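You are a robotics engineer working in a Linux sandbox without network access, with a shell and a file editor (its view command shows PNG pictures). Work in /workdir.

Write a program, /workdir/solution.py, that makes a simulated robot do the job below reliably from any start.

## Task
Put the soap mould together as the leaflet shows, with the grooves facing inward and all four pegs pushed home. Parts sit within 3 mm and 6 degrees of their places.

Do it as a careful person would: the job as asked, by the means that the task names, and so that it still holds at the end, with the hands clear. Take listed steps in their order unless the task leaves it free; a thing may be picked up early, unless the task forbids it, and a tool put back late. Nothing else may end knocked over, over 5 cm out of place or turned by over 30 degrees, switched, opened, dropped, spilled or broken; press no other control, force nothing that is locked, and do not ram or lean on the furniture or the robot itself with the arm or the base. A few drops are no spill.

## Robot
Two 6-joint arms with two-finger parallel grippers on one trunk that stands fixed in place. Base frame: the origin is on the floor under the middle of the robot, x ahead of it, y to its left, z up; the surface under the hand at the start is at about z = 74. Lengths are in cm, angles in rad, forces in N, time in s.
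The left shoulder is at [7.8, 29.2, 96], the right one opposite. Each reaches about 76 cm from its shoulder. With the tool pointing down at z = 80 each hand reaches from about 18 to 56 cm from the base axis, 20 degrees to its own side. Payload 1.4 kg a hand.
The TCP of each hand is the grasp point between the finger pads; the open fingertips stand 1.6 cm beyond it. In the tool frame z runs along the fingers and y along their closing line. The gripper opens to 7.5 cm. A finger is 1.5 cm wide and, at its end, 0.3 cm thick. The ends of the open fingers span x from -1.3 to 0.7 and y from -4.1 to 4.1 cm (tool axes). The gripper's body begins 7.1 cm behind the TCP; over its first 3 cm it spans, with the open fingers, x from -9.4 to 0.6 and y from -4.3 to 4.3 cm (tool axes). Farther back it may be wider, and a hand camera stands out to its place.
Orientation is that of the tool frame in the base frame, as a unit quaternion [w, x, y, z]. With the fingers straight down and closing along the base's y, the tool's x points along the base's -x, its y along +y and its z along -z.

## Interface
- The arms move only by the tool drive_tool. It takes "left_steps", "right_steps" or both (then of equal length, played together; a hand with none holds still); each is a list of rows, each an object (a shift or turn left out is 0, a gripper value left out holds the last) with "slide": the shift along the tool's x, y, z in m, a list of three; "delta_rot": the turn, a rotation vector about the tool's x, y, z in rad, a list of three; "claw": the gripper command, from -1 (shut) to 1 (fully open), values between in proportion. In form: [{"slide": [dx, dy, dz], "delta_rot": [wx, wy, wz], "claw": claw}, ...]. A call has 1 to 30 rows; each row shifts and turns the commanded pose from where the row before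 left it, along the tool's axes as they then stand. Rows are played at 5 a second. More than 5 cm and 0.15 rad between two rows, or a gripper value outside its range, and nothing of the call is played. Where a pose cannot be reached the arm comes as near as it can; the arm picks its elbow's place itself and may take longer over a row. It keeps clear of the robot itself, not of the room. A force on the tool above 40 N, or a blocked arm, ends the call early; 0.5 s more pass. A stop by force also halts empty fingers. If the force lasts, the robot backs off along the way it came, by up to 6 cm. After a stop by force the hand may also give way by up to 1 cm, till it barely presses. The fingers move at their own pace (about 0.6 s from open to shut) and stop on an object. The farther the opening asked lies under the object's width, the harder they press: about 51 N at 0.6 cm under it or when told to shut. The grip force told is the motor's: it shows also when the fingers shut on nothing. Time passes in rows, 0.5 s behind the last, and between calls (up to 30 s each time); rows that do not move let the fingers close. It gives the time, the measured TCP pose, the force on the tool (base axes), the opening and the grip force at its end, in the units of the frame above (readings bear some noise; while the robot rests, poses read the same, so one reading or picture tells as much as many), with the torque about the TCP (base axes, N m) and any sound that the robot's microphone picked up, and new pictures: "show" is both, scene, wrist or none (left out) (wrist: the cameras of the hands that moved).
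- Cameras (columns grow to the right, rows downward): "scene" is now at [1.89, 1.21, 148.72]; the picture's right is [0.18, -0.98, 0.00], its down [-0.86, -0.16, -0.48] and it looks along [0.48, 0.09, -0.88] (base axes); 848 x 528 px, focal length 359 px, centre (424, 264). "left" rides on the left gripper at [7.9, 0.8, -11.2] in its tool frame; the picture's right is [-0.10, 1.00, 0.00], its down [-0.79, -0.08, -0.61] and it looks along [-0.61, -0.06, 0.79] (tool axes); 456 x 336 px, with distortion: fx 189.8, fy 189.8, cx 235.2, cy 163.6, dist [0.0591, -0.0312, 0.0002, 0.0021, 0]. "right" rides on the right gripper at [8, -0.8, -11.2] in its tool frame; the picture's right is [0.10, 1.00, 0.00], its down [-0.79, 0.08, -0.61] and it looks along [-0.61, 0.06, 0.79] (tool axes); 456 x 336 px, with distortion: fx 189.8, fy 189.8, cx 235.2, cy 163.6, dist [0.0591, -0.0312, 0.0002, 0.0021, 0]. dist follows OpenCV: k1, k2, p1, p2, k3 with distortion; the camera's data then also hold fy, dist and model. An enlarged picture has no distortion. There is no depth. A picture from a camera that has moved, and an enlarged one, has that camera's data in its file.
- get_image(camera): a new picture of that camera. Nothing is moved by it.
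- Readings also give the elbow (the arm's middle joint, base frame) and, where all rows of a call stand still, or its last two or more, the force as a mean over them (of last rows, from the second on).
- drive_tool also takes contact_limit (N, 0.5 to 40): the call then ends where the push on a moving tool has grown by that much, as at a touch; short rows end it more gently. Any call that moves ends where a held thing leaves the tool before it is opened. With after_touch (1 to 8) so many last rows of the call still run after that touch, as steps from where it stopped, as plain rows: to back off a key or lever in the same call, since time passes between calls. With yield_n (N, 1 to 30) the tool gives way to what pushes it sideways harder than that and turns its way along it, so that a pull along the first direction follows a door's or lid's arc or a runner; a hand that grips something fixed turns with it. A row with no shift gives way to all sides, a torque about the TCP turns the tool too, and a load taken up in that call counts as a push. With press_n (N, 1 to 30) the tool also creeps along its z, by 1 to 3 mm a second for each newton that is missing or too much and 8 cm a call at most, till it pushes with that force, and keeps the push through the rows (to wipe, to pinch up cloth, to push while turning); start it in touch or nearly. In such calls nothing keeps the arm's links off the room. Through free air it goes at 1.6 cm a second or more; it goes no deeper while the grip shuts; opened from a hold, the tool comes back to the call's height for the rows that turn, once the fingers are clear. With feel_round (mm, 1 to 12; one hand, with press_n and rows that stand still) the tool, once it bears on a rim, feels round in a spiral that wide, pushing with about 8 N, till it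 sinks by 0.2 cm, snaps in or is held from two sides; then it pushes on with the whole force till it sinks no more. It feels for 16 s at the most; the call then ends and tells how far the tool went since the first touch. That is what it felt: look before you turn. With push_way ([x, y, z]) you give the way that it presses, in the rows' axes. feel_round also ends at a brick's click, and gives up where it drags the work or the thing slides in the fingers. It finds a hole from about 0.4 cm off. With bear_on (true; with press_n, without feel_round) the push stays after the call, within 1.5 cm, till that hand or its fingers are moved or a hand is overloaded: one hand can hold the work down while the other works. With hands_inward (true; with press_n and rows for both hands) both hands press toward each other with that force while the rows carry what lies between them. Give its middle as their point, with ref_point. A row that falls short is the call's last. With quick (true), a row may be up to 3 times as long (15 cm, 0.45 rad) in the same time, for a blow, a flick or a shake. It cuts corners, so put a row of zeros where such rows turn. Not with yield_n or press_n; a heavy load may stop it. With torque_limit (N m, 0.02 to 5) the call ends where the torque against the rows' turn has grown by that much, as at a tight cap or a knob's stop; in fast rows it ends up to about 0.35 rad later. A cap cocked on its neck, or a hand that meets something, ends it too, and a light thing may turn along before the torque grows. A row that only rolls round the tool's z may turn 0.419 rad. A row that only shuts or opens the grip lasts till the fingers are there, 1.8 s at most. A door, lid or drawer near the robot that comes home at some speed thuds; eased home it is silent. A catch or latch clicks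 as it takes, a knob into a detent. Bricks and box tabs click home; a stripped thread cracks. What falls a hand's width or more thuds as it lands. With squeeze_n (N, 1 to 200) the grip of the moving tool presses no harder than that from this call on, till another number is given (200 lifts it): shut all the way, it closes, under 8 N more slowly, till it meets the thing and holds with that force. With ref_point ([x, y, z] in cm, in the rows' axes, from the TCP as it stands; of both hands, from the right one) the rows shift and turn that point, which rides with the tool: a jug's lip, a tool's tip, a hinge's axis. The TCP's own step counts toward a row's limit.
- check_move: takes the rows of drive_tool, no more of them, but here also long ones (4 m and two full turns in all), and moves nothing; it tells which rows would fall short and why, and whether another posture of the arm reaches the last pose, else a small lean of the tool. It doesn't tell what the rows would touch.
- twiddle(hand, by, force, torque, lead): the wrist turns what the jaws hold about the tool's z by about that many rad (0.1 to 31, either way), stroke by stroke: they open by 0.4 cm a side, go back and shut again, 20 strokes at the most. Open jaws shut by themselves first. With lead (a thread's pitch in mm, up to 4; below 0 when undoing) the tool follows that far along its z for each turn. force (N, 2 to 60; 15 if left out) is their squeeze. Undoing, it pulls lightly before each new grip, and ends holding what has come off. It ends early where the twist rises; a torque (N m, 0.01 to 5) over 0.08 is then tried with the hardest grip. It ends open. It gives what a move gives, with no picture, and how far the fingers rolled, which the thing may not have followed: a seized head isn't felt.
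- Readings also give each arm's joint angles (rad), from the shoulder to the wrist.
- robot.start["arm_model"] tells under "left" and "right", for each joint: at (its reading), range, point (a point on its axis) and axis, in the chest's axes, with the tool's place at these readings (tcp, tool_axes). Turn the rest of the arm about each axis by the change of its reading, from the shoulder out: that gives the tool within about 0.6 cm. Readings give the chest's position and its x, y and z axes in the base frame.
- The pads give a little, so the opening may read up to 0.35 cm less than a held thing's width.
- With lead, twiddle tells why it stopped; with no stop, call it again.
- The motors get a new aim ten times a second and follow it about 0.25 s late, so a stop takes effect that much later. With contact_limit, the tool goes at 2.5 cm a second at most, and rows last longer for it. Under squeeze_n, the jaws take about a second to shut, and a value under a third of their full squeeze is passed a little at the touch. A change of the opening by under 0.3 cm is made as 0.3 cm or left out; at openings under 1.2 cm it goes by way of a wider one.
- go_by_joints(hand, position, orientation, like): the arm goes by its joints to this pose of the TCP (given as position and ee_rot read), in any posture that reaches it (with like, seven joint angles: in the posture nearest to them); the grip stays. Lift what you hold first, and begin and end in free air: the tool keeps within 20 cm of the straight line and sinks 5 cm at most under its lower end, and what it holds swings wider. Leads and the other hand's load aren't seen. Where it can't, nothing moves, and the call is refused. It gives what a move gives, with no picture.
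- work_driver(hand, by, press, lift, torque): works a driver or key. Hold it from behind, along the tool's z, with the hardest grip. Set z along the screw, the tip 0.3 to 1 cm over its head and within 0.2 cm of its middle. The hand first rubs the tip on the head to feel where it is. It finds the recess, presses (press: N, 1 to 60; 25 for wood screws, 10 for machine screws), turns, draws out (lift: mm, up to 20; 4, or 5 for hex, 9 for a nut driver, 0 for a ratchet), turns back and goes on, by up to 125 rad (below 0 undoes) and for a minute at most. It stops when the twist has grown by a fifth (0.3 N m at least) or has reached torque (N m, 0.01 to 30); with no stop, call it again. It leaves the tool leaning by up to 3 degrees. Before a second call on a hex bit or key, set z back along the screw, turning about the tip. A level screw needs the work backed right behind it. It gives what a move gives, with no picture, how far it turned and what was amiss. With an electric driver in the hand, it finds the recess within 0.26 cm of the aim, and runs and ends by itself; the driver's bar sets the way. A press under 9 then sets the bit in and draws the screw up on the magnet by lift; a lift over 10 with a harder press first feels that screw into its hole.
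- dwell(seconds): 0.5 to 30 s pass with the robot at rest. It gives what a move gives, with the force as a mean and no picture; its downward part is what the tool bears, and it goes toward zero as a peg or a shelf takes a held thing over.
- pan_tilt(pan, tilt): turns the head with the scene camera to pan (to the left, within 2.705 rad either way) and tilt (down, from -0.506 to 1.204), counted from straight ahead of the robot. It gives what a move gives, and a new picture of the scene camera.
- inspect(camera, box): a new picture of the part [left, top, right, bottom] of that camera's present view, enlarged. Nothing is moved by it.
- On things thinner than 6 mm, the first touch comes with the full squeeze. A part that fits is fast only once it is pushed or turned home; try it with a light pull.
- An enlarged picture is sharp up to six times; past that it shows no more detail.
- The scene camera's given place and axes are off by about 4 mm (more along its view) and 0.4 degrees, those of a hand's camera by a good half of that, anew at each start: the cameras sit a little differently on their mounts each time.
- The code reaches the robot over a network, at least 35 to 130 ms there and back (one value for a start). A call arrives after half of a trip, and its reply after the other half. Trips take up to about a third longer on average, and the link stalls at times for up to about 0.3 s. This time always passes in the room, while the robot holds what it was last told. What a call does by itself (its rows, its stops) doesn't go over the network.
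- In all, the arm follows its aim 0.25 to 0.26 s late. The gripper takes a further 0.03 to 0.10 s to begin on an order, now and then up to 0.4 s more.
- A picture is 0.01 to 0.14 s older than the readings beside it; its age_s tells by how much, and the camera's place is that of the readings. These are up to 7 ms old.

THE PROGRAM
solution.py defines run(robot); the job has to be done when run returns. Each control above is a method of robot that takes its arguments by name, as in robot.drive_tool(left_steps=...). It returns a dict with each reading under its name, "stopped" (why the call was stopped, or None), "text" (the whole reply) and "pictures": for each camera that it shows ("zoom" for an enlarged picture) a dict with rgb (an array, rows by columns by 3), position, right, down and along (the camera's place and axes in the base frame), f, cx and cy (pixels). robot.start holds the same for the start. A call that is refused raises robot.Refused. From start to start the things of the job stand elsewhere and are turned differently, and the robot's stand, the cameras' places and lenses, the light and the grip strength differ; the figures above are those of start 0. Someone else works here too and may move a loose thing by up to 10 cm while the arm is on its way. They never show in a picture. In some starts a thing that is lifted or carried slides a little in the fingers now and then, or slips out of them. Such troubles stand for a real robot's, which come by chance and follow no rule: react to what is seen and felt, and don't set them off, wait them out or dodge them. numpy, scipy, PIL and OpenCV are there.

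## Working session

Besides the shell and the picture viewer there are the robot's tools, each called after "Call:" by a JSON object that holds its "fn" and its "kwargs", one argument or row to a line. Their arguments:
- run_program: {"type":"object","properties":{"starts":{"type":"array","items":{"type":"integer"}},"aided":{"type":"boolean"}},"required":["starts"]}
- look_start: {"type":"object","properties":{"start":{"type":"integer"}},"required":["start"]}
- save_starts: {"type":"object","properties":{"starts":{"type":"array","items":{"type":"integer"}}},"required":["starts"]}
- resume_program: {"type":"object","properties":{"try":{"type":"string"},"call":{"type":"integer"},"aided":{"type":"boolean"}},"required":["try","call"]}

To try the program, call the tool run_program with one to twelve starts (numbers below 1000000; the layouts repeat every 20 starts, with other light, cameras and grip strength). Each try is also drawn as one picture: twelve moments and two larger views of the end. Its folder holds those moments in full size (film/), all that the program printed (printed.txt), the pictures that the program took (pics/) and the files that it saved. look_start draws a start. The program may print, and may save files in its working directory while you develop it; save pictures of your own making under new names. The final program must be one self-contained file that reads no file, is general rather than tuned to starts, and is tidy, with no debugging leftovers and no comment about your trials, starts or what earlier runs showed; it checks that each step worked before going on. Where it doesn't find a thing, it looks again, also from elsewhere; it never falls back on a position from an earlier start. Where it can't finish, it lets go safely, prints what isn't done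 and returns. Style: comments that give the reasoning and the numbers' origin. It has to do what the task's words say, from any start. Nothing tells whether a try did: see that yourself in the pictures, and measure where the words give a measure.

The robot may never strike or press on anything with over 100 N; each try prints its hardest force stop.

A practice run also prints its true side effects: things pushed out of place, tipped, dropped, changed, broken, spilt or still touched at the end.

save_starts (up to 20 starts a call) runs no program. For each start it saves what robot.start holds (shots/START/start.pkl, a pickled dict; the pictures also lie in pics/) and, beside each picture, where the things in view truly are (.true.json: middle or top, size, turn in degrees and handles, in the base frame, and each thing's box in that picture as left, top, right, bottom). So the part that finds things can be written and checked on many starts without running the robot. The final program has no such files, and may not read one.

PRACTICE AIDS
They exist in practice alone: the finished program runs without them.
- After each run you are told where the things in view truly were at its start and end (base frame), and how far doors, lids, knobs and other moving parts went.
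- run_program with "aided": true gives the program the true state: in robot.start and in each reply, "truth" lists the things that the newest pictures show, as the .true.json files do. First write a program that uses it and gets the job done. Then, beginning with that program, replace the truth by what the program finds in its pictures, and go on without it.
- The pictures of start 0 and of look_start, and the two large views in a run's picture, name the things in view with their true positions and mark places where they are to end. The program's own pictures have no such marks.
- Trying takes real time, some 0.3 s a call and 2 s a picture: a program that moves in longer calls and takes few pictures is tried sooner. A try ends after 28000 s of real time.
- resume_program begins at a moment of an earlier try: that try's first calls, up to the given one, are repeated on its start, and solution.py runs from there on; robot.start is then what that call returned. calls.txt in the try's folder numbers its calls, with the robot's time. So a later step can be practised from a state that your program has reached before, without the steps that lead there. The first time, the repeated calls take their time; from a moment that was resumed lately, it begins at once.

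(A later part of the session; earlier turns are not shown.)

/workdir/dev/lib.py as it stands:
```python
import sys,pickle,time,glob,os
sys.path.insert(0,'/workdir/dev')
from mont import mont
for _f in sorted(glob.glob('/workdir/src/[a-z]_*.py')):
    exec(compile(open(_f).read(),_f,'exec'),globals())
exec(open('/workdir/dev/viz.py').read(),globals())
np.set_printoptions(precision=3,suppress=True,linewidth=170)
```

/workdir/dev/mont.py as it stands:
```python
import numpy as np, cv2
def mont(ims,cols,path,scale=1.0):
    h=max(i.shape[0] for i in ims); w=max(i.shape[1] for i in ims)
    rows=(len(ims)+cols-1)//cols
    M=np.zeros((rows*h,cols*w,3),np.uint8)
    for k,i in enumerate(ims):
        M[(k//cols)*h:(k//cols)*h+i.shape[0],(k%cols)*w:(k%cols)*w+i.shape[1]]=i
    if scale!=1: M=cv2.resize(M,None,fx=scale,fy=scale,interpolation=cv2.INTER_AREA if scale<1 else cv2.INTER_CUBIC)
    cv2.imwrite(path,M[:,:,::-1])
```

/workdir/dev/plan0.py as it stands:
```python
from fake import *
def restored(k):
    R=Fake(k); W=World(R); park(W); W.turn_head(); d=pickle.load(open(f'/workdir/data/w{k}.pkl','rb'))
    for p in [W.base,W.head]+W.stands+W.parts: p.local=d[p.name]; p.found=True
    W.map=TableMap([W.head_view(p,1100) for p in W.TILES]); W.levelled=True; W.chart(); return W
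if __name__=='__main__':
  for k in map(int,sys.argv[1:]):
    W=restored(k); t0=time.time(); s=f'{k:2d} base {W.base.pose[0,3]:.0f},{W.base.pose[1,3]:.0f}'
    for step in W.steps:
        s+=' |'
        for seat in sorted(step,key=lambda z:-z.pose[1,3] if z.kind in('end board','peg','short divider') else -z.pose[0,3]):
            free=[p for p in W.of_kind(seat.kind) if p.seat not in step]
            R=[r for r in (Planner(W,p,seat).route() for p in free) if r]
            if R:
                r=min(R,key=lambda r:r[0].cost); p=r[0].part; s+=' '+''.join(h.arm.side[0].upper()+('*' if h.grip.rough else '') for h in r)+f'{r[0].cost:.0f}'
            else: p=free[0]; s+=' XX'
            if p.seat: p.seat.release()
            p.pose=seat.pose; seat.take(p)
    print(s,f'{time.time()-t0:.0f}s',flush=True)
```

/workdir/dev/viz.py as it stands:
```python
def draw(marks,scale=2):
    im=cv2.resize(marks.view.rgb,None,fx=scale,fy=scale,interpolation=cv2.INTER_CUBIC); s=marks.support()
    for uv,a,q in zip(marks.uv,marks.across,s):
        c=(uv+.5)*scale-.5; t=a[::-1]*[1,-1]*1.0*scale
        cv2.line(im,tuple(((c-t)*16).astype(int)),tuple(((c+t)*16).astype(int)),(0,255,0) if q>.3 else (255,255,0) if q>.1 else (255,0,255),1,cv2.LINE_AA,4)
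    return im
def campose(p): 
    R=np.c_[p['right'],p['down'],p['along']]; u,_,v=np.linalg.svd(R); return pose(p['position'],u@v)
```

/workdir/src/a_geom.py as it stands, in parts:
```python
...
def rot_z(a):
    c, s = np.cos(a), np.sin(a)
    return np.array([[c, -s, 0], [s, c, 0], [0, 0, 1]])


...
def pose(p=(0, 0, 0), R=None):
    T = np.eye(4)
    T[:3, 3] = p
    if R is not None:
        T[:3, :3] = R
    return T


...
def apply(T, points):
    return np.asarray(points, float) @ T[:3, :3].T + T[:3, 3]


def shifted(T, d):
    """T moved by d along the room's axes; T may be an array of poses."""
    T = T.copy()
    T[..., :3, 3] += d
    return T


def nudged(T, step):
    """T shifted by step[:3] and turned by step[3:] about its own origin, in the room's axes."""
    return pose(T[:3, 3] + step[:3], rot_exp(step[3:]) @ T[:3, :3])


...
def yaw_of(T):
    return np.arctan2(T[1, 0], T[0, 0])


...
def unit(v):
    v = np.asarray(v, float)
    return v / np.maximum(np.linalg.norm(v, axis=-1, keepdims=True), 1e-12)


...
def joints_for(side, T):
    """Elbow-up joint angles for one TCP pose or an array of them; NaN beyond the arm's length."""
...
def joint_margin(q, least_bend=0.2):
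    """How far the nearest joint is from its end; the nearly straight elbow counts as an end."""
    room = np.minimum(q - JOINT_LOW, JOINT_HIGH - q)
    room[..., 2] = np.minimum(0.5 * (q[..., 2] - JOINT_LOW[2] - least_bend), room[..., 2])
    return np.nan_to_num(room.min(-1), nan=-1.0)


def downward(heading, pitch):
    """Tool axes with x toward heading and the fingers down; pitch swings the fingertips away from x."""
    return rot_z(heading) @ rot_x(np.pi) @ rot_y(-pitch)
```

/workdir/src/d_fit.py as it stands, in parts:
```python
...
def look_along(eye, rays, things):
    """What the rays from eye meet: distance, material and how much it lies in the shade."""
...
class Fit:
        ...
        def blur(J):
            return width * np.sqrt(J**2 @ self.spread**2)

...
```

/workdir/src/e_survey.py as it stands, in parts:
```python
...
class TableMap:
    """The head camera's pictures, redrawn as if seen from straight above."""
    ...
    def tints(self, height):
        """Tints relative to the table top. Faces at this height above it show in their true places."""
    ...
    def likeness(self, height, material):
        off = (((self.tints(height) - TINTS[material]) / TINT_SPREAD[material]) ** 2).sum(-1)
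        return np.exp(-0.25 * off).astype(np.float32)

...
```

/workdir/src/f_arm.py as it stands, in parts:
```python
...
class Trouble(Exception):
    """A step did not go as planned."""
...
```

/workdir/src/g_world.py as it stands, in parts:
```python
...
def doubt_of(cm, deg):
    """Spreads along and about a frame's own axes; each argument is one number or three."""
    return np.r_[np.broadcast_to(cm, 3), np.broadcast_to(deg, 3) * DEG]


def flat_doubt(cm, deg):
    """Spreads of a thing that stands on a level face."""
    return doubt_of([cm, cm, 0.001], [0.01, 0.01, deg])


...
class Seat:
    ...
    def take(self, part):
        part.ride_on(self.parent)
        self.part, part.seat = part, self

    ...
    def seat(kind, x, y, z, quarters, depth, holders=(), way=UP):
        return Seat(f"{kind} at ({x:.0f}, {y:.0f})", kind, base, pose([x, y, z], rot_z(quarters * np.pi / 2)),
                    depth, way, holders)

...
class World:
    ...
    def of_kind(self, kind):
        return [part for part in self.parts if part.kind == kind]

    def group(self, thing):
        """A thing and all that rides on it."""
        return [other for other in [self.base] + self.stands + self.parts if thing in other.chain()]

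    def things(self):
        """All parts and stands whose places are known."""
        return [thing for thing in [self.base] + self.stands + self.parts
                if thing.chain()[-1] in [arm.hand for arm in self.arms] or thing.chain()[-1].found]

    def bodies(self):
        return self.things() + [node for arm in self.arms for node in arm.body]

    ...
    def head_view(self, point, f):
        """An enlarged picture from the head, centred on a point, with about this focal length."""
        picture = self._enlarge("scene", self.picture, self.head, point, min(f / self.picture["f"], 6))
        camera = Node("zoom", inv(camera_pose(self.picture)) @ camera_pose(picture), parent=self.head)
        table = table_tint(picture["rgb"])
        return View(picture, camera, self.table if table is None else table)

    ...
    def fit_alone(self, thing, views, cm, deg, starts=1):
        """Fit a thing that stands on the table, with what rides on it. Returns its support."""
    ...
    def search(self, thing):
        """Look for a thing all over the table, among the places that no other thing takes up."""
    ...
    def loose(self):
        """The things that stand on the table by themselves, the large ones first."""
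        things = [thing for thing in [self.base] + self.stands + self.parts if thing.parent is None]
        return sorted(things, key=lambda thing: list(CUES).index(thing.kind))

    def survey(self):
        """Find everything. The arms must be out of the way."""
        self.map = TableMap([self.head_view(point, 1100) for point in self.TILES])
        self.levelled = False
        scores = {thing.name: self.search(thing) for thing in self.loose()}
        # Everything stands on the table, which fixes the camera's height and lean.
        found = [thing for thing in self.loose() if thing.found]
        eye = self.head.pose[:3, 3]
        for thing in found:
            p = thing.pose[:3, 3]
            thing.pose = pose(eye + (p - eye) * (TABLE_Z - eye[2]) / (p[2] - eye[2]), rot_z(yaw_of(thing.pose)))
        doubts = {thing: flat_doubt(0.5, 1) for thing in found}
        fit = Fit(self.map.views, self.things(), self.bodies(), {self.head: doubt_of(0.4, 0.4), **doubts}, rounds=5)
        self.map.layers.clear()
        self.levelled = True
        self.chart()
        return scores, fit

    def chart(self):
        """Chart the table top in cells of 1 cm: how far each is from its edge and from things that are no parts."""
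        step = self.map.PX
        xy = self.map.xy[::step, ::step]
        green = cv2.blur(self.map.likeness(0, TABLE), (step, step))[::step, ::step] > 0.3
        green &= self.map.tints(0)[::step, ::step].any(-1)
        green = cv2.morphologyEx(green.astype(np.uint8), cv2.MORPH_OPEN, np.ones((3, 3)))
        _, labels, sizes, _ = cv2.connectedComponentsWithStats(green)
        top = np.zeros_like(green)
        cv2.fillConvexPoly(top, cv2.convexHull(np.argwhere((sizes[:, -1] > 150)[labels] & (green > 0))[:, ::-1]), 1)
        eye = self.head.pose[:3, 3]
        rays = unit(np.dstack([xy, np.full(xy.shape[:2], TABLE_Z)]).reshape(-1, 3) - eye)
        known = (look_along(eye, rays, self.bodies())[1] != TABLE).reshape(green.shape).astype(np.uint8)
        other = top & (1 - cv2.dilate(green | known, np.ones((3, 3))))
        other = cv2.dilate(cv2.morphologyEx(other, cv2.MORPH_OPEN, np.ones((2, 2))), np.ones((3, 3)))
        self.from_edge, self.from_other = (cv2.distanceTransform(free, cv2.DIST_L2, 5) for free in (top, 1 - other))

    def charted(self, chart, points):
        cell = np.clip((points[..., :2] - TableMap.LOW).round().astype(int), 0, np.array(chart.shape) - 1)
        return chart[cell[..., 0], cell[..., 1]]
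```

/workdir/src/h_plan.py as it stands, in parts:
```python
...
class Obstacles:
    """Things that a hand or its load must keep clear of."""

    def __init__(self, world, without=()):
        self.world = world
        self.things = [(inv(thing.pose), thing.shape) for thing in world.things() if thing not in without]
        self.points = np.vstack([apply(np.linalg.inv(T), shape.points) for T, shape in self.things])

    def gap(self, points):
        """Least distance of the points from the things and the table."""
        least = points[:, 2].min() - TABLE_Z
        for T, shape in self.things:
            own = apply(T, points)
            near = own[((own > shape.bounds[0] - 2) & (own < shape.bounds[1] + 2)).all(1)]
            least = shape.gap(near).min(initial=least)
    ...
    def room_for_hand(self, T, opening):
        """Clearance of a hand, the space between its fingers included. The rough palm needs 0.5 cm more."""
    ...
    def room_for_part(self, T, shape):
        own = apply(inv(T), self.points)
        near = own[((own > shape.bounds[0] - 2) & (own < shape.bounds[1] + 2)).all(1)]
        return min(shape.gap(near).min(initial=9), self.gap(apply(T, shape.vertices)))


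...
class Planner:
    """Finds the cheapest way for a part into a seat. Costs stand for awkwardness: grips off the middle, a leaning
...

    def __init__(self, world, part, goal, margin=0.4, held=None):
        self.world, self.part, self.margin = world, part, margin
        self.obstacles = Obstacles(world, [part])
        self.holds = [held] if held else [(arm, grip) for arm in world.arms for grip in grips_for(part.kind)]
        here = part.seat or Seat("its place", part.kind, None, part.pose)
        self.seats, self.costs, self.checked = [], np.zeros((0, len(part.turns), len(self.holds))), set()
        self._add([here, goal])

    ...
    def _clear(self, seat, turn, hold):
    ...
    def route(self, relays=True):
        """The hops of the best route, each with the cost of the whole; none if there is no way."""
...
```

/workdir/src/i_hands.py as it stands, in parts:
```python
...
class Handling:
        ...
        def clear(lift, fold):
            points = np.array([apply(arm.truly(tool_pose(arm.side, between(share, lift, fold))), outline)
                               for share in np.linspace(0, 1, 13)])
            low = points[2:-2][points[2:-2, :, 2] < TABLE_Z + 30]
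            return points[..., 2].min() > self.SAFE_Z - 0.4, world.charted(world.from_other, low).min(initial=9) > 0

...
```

View /tmp/lay.png

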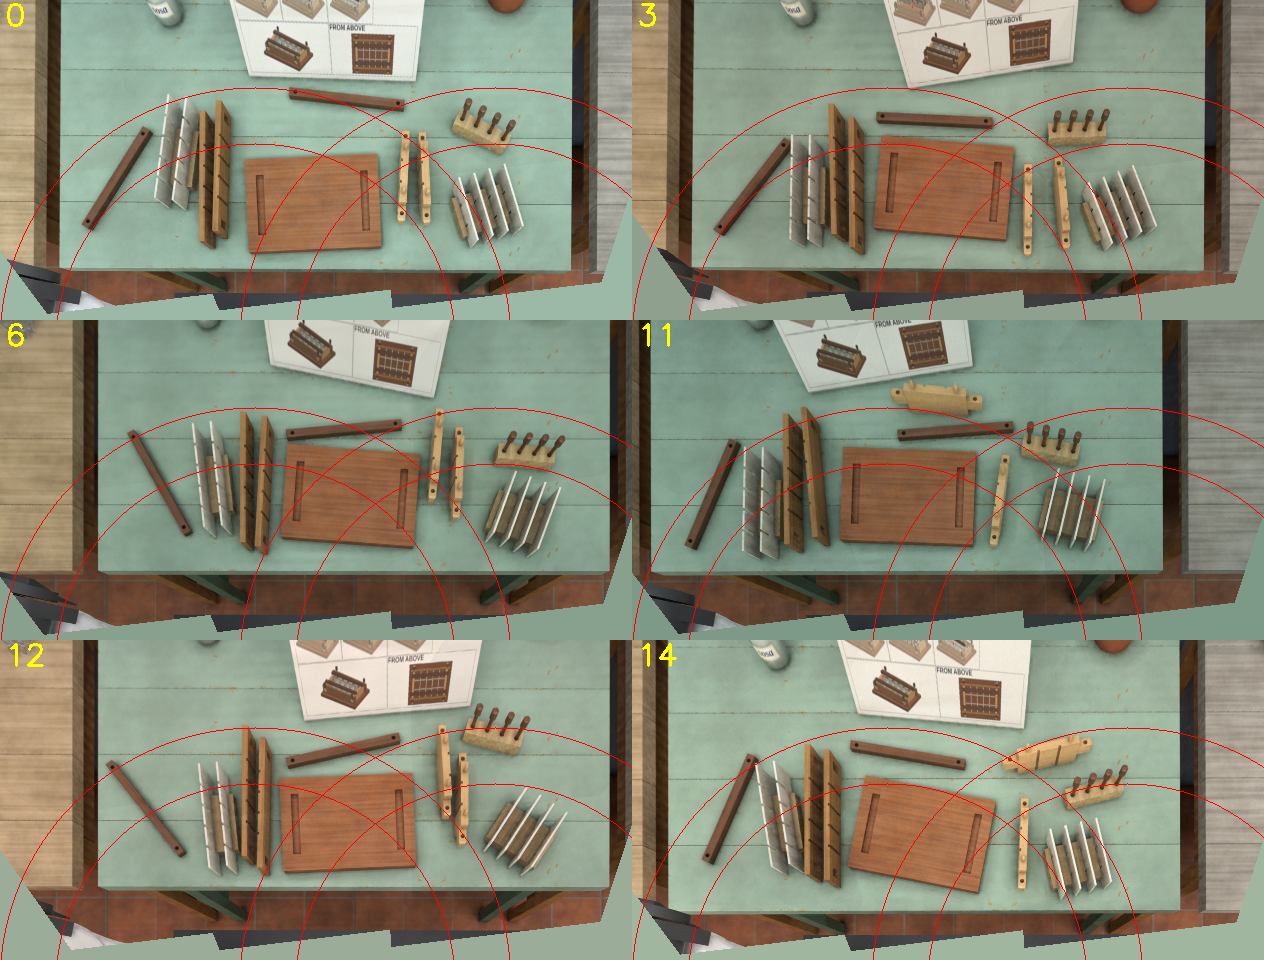

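```bash
cd /workdir && python - <<'EOF'
def sub(path, a, b):
    s=open(path).read(); assert s.count(a)==1, (path, a, s.count(a)); open(path,'w').write(s.replace(a,b))
sub('src/h_plan.py','''    """Things that a hand or its load must keep clear of."""

    def __init__(self, world, without=()):
        self.world = world
        self.things = [(inv(thing.pose), thing.shape) for thing in world.things() if thing not in without]
''','''    """Things that a hand or its load must keep clear of; with `built`, also the mould as it will stand."""

    def __init__(self, world, without=(), built=False):
        self.world = world
        if built:
            without = list(without) + [part for part in world.parts if part.kind != "batten"]
        self.things = [(inv(thing.pose), thing.shape) for thing in world.things() if thing not in without]
        if built:
            self.things += [(inv(seat.nominal), SHAPES[seat.kind]) for step in world.steps[:-1] for seat in step]
''')
sub('src/h_plan.py','''    def __init__(self, world, part, goal, margin=0.4, held=None):
        self.world, self.part, self.margin = world, part, margin
        self.obstacles = Obstacles(world, [part])
''','''    def __init__(self, world, part, goal, margin=0.4, held=None, built=False):
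        self.world, self.part, self.margin = world, part, margin
        self.obstacles = Obstacles(world, [part], built)
''')
open('src/h_plan.py','a').write('''

class Pull:
    """Draws a low thing nearer that is out of a grip's reach: the open fingers, which reach farther when they lean
    outward, go down behind its long side and come back. The hand is at `along` of that side."""

    BEHIND = 0.9        # between the fingers and the thing when they go down
    TIP_HEIGHT = 0.45

    def __init__(self, thing, arm, along, pitch):
        self.thing, self.arm, self.along, self.pitch, self.distance = thing, arm, along, pitch * DEG, 0.0
        self.side = np.sign(apply(inv(thing.pose), ARM_ROOT[arm.side])[1])

    @property
    def way(self):
        return self.thing.pose[:3, 1] * self.side

    def hand(self, drawn=0.0):
        """The hand's pose when the fingers have come this far beyond their first touch."""
        _, half, height = self.thing.shape.bounds[1]
        R = downward(np.arctan2(self.way[1], self.way[0]), self.pitch)
        behind = half + (height - self.TIP_HEIGHT) * np.tan(self.pitch) - drawn
        tip = apply(self.thing.pose, [self.along, -self.side * behind, self.TIP_HEIGHT])
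        return pose(tip - R @ [FINGER_FRONT, 0, FINGER_SECTIONS[0][0]], R)

    def outcome(self, drawn):
        """Where the thing slides to. Pulled off its middle it also turns, against friction that acts on average a
        quarter of its length from the middle."""
        lever = np.sign(self.along) * max(abs(self.along) - FULL_OPENING / 2, 0)
        spread = (self.thing.shape.bounds[1, 0] / 2) ** 2
        T = self.thing.pose
        return nudged(T, np.r_[self.way * spread, 0, 0, self.side * lever] * drawn / (spread + lever**2))

    def extend(self, world, most):
        """Find how far the thing can be drawn. Returns that distance."""
        for_hand, for_thing = Obstacles(world), Obstacles(world, world.group(self.thing))
        start = self.hand(-self.BEHIND)
        if joint_margin(self.arm.joints_for(np.array([start, shifted(start, UP * 3)]))).min() < 0.06 \\
                or for_hand.room_for_hand(start, FULL_OPENING) < 0.25:
            return 0.0
        for drawn in np.arange(1, most + 0.1, 0.5):
            hand, T = self.hand(drawn), shifted(self.outcome(drawn), UP)
            if joint_margin(self.arm.joints_for(hand)) < 0.06 or for_thing.room_for_hand(hand, FULL_OPENING) < 0.25 \\
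                    or for_thing.room_for_part(T, self.thing.shape) < 0.7 \\
                    or world.charted(world.from_edge, apply(T, self.thing.shape.vertices)).min() < 1:
                break
            self.distance = drawn
        return self.distance


def pulls_for(world, thing, most):
    """For each arm and place along the thing, the most upright pull that gets anywhere."""
    found = []
    for arm, along in itertools.product(world.arms, [0] if thing is world.base else [-12, -9, -6, 0, 6, 9, 12]):
        pulls = (Pull(thing, arm, along, pitch) for pitch in range(15, 51, 5))
        found += itertools.islice((pull for pull in pulls if pull.extend(world, most)), 1)
    return found
''')
EOF
cd dev && cat > pull0.py <<'EOF'
from plan0 import *
def cost(W,p,built=True):
    R=[Planner(W,p,s,built=built).route() for s in W.steps[-1]]
    return min([r[0].cost if r else 99 for r in R])
for k in map(int,sys.argv[1:]):
    W=restored(k); t0=time.time(); s=f'{k:2d} base {W.base.pose[0,3]:.0f}'
    P=pulls_for(W,W.base,8); s+=' '+str([(p.arm.side[0],round(p.pitch/DEG),float(p.distance)) for p in P])
    C=[cost(W,p) for p in W.of_kind('batten')]; s+=f' costs {np.round(C)}'
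    if P and (W.base.pose[0,3]>43.5 or max(C)>12):
        p=max(P,key=lambda p:p.distance); d=min(p.distance,W.base.pose[0,3]-38); W.base.pose=p.outcome(d); s+=f' pulled {d:.1f}'
    for b,c in zip(W.of_kind('batten'),C):
        if c>12:
            T=b.pose; s+=f'\n     {b.name}:'
            for p in pulls_for(W,b,10):
                b.pose=T; b.pose=p.outcome(p.distance); s+=f' {p.arm.side[0]}{p.along}/{p.pitch/DEG:.0f}/{p.distance:.1f}:{cost(W,b):.0f},{cost(W,b,False):.0f}'
            b.pose=T
    print(s,f'{time.time()-t0:.0f}s',flush=True)
EOF
(python pull0.py 0 1 2 3 4 5 6 7 8 9 > /tmp/p0.txt 2>&1 & python pull0.py 10 11 12 13 14 15 16 17 18 19 > /tmp/p1.txt 2>&1; wait; cat /tmp/p0.txt /tmp/p1.txt)
```

```text
 0 base 41 [('l', 15, 7.0)] costs [ 6. 99.] pulled 2.9
     batten 2: l0/50/2.0:99,99 l6/45/4.5:99,99 l9/45/5.0:12,12 l12/45/5.5:11,11 9s
 1 base 37 [] costs [4. 4.] 0s
 2 base 40 [('l', 20, 3.0), ('r', 25, 3.0)] costs [6. 8.] 0s
 3 base 45 [('l', 15, 8.0)] costs [ 5. 99.] pulled 6.8
     batten 2: l-12/40/8.0:5,5 l-9/35/7.0:5,5 l-6/35/7.5:5,5 l0/30/10.0:5,5 l6/30/7.0:4,4 l9/30/6.0:5,5 l12/30/5.5:5,5 5s
 4 base 34 [('l', 15, 2.5), ('r', 40, 2.5)] costs [8. 4.] 0s
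 5 base 40 [('l', 15, 8.0)] costs [4. 6.] 0s
 6 base 48 [('l', 30, 8.0)] costs [ 4. 99.] pulled 8.0
     batten 2: l6/40/6.0:5,5 l9/35/6.0:6,5 l12/35/6.5:6,6 2s
 7 base 39 [('l', 15, 7.5), ('r', 35, 7.5)] costs [4. 7.] 0s
 8 base 43 [('l', 20, 8.0)] costs [ 4. 20.] pulled 5.4
     batten 2: l-6/40/6.0:8,7 l0/40/9.0:5,5 l6/35/9.0:4,4 l9/35/8.5:5,5 l12/35/9.5:5,5 r-12/40/6.5:11,7 5s
 9 base 43 [('l', 15, 8.0)] costs [ 5. 99.] pulled 4.9
     batten 2: l-12/30/4.0:8,8 l-9/30/4.0:6,6 l-6/25/4.0:5,5 l0/25/6.0:4,4 l6/25/7.0:4,4 l9/25/6.5:4,4 l12/25/7.0:4,4 4s
10 base 41 [('l', 15, 6.0)] costs [ 5. 99.] pulled 2.7
     batten 2: l-12/40/6.0:99,7 l-9/35/5.0:9,8 l-6/35/5.5:5,5 l0/30/8.0:99,99 l6/25/5.0:4,4 l9/25/5.0:4,4 l12/25/5.5:5,5 10s
11 base 48 [('l', 20, 8.0)] costs [99 99] pulled 8.0
     batten 1: l9/35/1.0:99,99 l12/30/1.5:99,99
     batten 2: l0/40/7.0:6,6 l6/35/7.0:5,5 l9/30/6.5:5,5 l12/30/7.5:5,5 7s
12 base 46 [('l', 25, 8.0)] costs [13.  4.] pulled 8.0
     batten 1: l0/45/1.0:10,99 l6/35/7.5:6,5 l9/35/7.0:5,5 l12/30/8.0:6,5 10s
13 base 40 [('l', 15, 6.0)] costs [ 7. 99.] pulled 2.1
     batten 2: l-9/40/7.5:5,5 l-6/40/8.5:4,4 l0/30/8.5:4,4 l6/25/6.0:4,4 l9/25/5.5:4,4 l12/25/6.0:5,5 4s
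14 base 43 [('l', 15, 7.0)] costs [99 99] pulled 5.2
     batten 1: l6/30/2.0:7,7 l9/25/10.0:4,4 l12/25/10.0:4,4
     batten 2: l-12/30/8.0:5,5 l-9/30/7.0:5,5 l-6/30/7.5:4,4 l0/30/10.0:4,4 l6/30/8.0:4,4 l9/35/8.0:5,5 l12/35/2.5:99,99 8s
15 base 37 [('l', 15, 7.5)] costs [5. 5.] 0s
16 base 42 [('l', 15, 8.0)] costs [6. 5.] 0s
17 base 46 [('l', 20, 8.0)] costs [99.  5.] pulled 8.0
     batten 1: l0/40/9.5:5,5 l6/35/7.5:5,5 l9/35/7.0:5,5 l12/30/8.0:5,5 r-12/35/8.0:6,6 r-9/40/7.0:6,6 4s
18 base 43 [('l', 25, 4.0), ('r', 30, 4.0)] costs [ 4. 99.] pulled 4.0
     batten 2: l9/40/3.5:12,8 l12/35/4.5:11,7 r-12/40/10.0:5,5 r-9/40/10.0:5,5 r-6/40/10.0:5,5 5s
19 base 47 [('l', 15, 8.0)] costs [ 6. 99.] pulled 8.0
     batten 2: l-9/40/8.0:5,5 l-6/35/7.0:7,7 l0/35/9.0:4,4 l6/30/8.0:4,4 l9/30/7.5:5,5 l12/30/8.5:5,5 4s
```

```bash
cd /workdir/dev && cat > peg12.py <<'EOF'
from plan0 import *
W=restored(12)
for step in W.steps[:2]:
    for seat,p in zip(step,W.of_kind(step[0].kind)): p.pose=seat.pose; seat.take(p)
for p in W.of_kind('peg'):
    P=Planner(W,p,W.steps[2][0]); c=P.costs[0]
    print(p.pose[:3,3],[(P.holds[h][0].side[0],P.holds[h][1].name[-2:],int(np.isfinite(c[:,h]).sum()),sum(P._clear(0,t,h) for t in np.flatnonzero(np.isfinite(c[:,h])))) for h in range(len(P.holds)) if np.isfinite(c[:,h]).any()])
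    print([ (round(s.pose[0,3]),round(s.pose[1,3]),[(h.arm.side[0],h.grip.name[-2:],round(h.cost)) for h in Planner(W,p,s).route()]) for s in W.steps[2]])
cv2.imwrite('/tmp/a.png',cv2.resize(np.clip(W.from_other*25,0,255).astype(np.uint8)[::-1,::-1],None,fx=5,fy=5,interpolation=0))
EOF
python peg12.py
```

```text
[ 68.935 -23.793  74.5  ] [('r', '40', 4, 2), ('r', '45', 6, 3), ('r', '50', 6, 2)]
[(56, -6, [('r', '40', 6)]), (37, -6, [('r', '40', 11), ('r', '25', 11)]), (55, 20, [('r', '40', 12), ('l', '40', 12)]), (36, 19, [('r', '40', 15), ('r', '25', 15), ('l', '15', 15)])]
[ 67.956 -27.361  74.5  ] [('r', '35', 3, 2), ('r', '40', 5, 3), ('r', '45', 6, 2), ('r', '50', 7, 1)]
[(56, -6, [('r', '40', 6)]), (37, -6, [('r', '40', 11), ('r', '25', 11)]), (55, 20, [('r', '40', 11), ('l', '40', 11)]), (36, 19, [('r', '40', 15), ('r', '25', 15), ('l', '15', 15)])]
[ 66.977 -30.929  74.5  ] [('r', '35', 5, 3), ('r', '40', 6, 3), ('r', '45', 7, 2), ('r', '50', 7, 1)]
[(56, -6, [('r', '40', 5)]), (37, -6, [('r', '40', 11), ('r', '25', 11)]), (55, 20, [('r', '40', 11), ('l', '40', 11)]), (36, 19, [('r', '40', 15), ('r', '25', 15), ('l', '15', 15)])]
[ 65.999 -34.497  74.5  ] [('r', '30', 3, 3), ('r', '35', 5, 5), ('r', '40', 7, 6), ('r', '45', 7, 5), ('r', '50', 8, 3)]
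[(56, -6, [('r', '35', 5)]), (37, -6, [('r', '35', 10), ('r', '25', 10)]), (55, 20, [('r', '35', 11), ('l', '40', 11)]), (36, 19, [('r', '35', 14), ('r', '25', 14), ('l', '15', 14)])]
```

View /tmp/a.png

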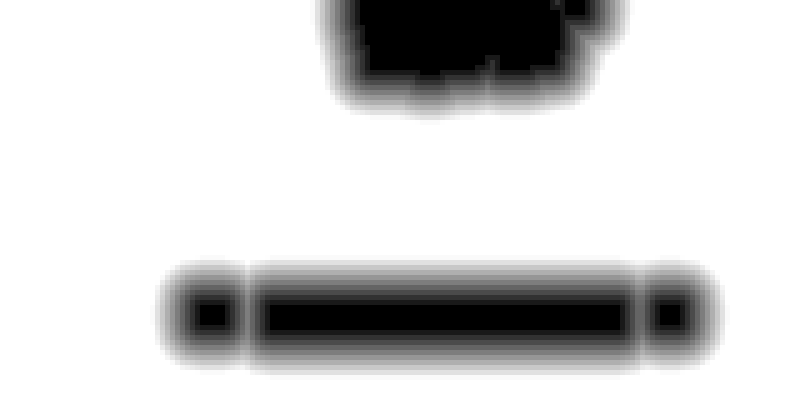

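```bash
cd /workdir && python - <<'EOF'
def sub(path, a, b):
    s=open(path).read(); assert s.count(a)==1, (path, a, s.count(a)); open(path,'w').write(s.replace(a,b))
s=open('src/g_world.py').read()
i=s.index('    def survey(self):'); j=s.index('    def charted(')
s=s[:i]+'''    def survey(self):
        """Find everything anew that is no longer in its last known place. The arms must be out of the way."""
        self.map = TableMap([self.head_view(point, 1100) for point in self.TILES])
        for thing in self.loose():
            thing.found = thing.found and self.fit_alone(thing, self.map.views, 0.3, 1, starts=8) > self.BORNE_OUT
        for thing in self.loose():
            if not thing.found:
                self.search(thing)
                log("search", thing.name, thing.found, thing.pose[:3, 3], yaw_of(thing.pose) / DEG)
        if not self.levelled:
            self.level()
        self.chart()

    def level(self):
        """Everything stands on the table, which fixes the head camera's height and lean."""
        found = [thing for thing in self.loose() if thing.found]
        if len(found) < 4:
            raise Trouble("too few of the parts show on the table")
        eye = self.head.pose[:3, 3]
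        for thing in found:
            p = thing.pose[:3, 3]
            thing.pose = pose(eye + (p - eye) * (TABLE_Z - eye[2]) / (p[2] - eye[2]), rot_z(yaw_of(thing.pose)))
        doubts = {thing: flat_doubt(0.5, 1) for thing in found}
        Fit(self.map.views, self.things(), self.bodies(), {self.head: doubt_of(0.4, 0.4), **doubts}, rounds=5)
        self.map.layers.clear()
        self.levelled = True

    def chart(self):
        """Chart the table top in cells of 1 cm: how far each is from its edge and from things that are no parts."""
        step = self.map.PX
        xy = self.map.xy[::step, ::step]
        green = cv2.blur(self.map.likeness(0, TABLE), (step, step))[::step, ::step] > 0.3
        green &= self.map.tints(0)[::step, ::step].any(-1)
        eye = self.head.pose[:3, 3]
        rays = unit(np.dstack([xy, np.full(xy.shape[:2], TABLE_Z)]).reshape(-1, 3) - eye)
        hidden = look_along(eye, rays, self.bodies())[1].reshape(green.shape)
        parts = ((hidden != TABLE) & (hidden != ROBOT)).astype(np.uint8)
        # The table's legs are green too, but narrow.
        top = cv2.morphologyEx(green | parts, cv2.MORPH_CLOSE, np.ones((3, 3)))
        top = cv2.morphologyEx(top, cv2.MORPH_OPEN, np.ones((15, 15)))
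        _, labels, sizes, _ = cv2.connectedComponentsWithStats(top)
        outline = cv2.convexHull(np.argwhere(labels == 1 + sizes[1:, -1].argmax())[:, ::-1])
        top = cv2.fillConvexPoly(np.zeros_like(top), outline, 1)
        green = cv2.morphologyEx(green.astype(np.uint8), cv2.MORPH_OPEN, np.ones((3, 3)))
        other = top & (1 - cv2.dilate(green | (hidden != TABLE), np.ones((3, 3))))
        other = cv2.dilate(cv2.morphologyEx(other, cv2.MORPH_OPEN, np.ones((2, 2))), np.ones((3, 3)))
        self.from_edge, self.from_other = (cv2.distanceTransform(free, cv2.DIST_L2, 5) for free in (top, 1 - other))

'''+s[j:]
open('src/g_world.py','w').write(s)
EOF
echo "def log(*a): pass" >> dev/lib.py
cd dev && cat > chart0.py <<'EOF'
from plan0 import *
ims=[]
for k in range(20):
    W=restored(k)
    t=W.map.tints(0)+W.table; g=t[...,0]-t[...,1]/2+t[...,2]/3; r=g+t[...,1]; b=(r+g)/2-t[...,2]
    im=cv2.resize(np.clip(np.exp(np.dstack([r,g,b]))-12,0,255).astype(np.uint8),None,fx=.5,fy=.5,interpolation=cv2.INTER_AREA)
    for m,c in ((W.from_edge>0,(255,0,0)),(W.from_other==0,(0,0,255))):
        m=cv2.resize(m.astype(np.uint8),None,fx=2,fy=2,interpolation=0); cv2.drawContours(im,cv2.findContours(m,cv2.RETR_LIST,1)[0],-1,c,1)
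    im=im[::-1,::-1].copy(); cv2.putText(im,str(k),(5,15),0,.5,(255,255,0),2); ims.append(im)
cv2.imwrite('/tmp/lay.png',np.vstack([np.hstack(ims[i:i+4]) for i in range(0,20,4)])[...,::-1])
EOF
python chart0.py
```

```text
(no output)
```

View /tmp/lay.png

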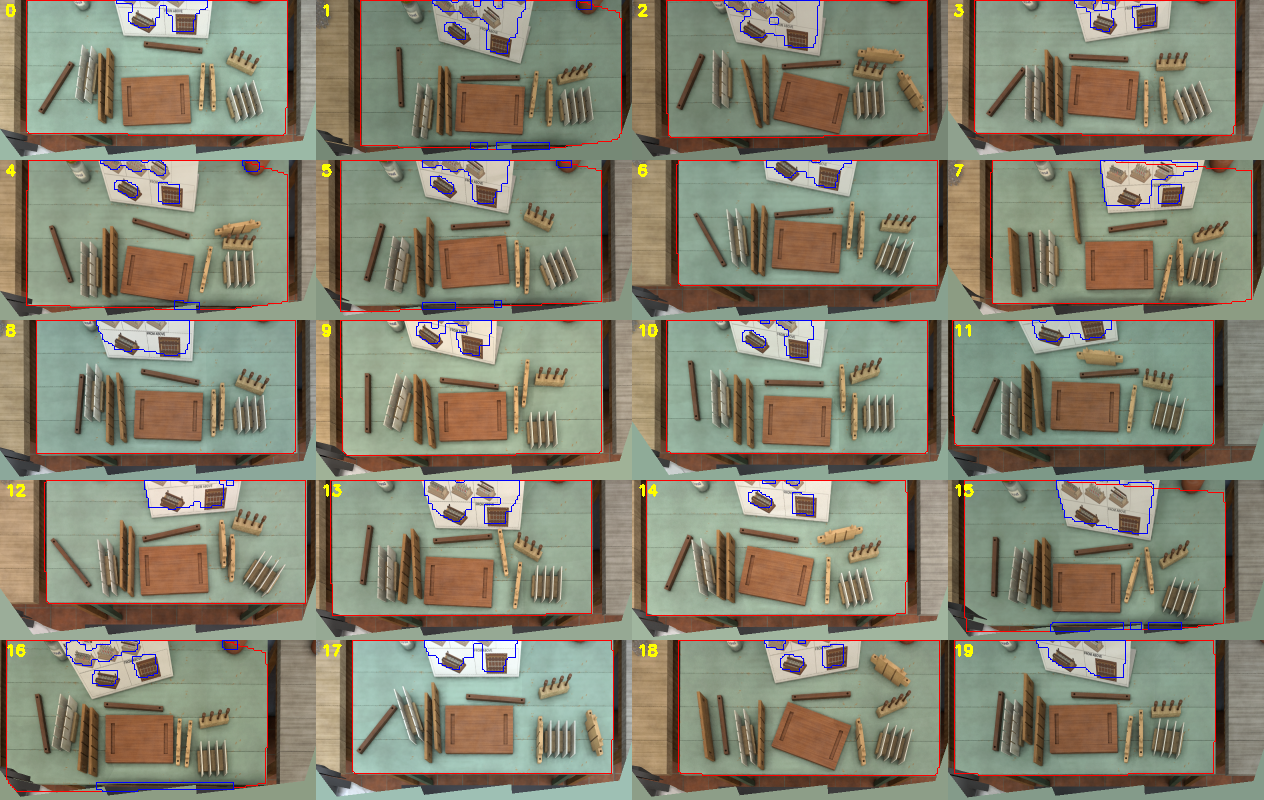

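```bash
cd /workdir && python - <<'EOF'
def sub(path, a, b):
    s=open(path).read(); assert s.count(a)==1, (path, a, s.count(a)); open(path,'w').write(s.replace(a,b))
sub('src/g_world.py','''        green = cv2.blur(self.map.likeness(0, TABLE), (step, step))[::step, ::step] > 0.3
        green &= self.map.tints(0)[::step, ::step].any(-1)
''','''        tint = cv2.blur(self.map.tints(0), (step, step))[::step, ::step]
        green = (abs(tint - [-0.3, 0, 0]) < [0.55, 0.085, 0.12]).all(-1) & self.map.tints(0)[::step, ::step].any(-1)
''')
sub('src/g_world.py','''        top = cv2.morphologyEx(green | parts, cv2.MORPH_CLOSE, np.ones((3, 3)))
        top = cv2.morphologyEx(top, cv2.MORPH_OPEN, np.ones((15, 15)))
''','''        top = cv2.morphologyEx(green | cv2.dilate(parts, np.ones((3, 3))), cv2.MORPH_OPEN, np.ones((9, 9)),
                               borderValue=0)
''')
sub('src/g_world.py','''        green = cv2.morphologyEx(green.astype(np.uint8), cv2.MORPH_OPEN, np.ones((3, 3)))
        other = top & (1 - cv2.dilate(green | (hidden != TABLE), np.ones((3, 3))))
''','''        bare = cv2.morphologyEx(green.astype(np.uint8), cv2.MORPH_OPEN, np.ones((2, 2)))
        other = top & (1 - cv2.dilate(bare | (hidden != TABLE), np.ones((3, 3))))
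''')
EOF
cd dev; python chart0.py
```

```text
(no output)
```

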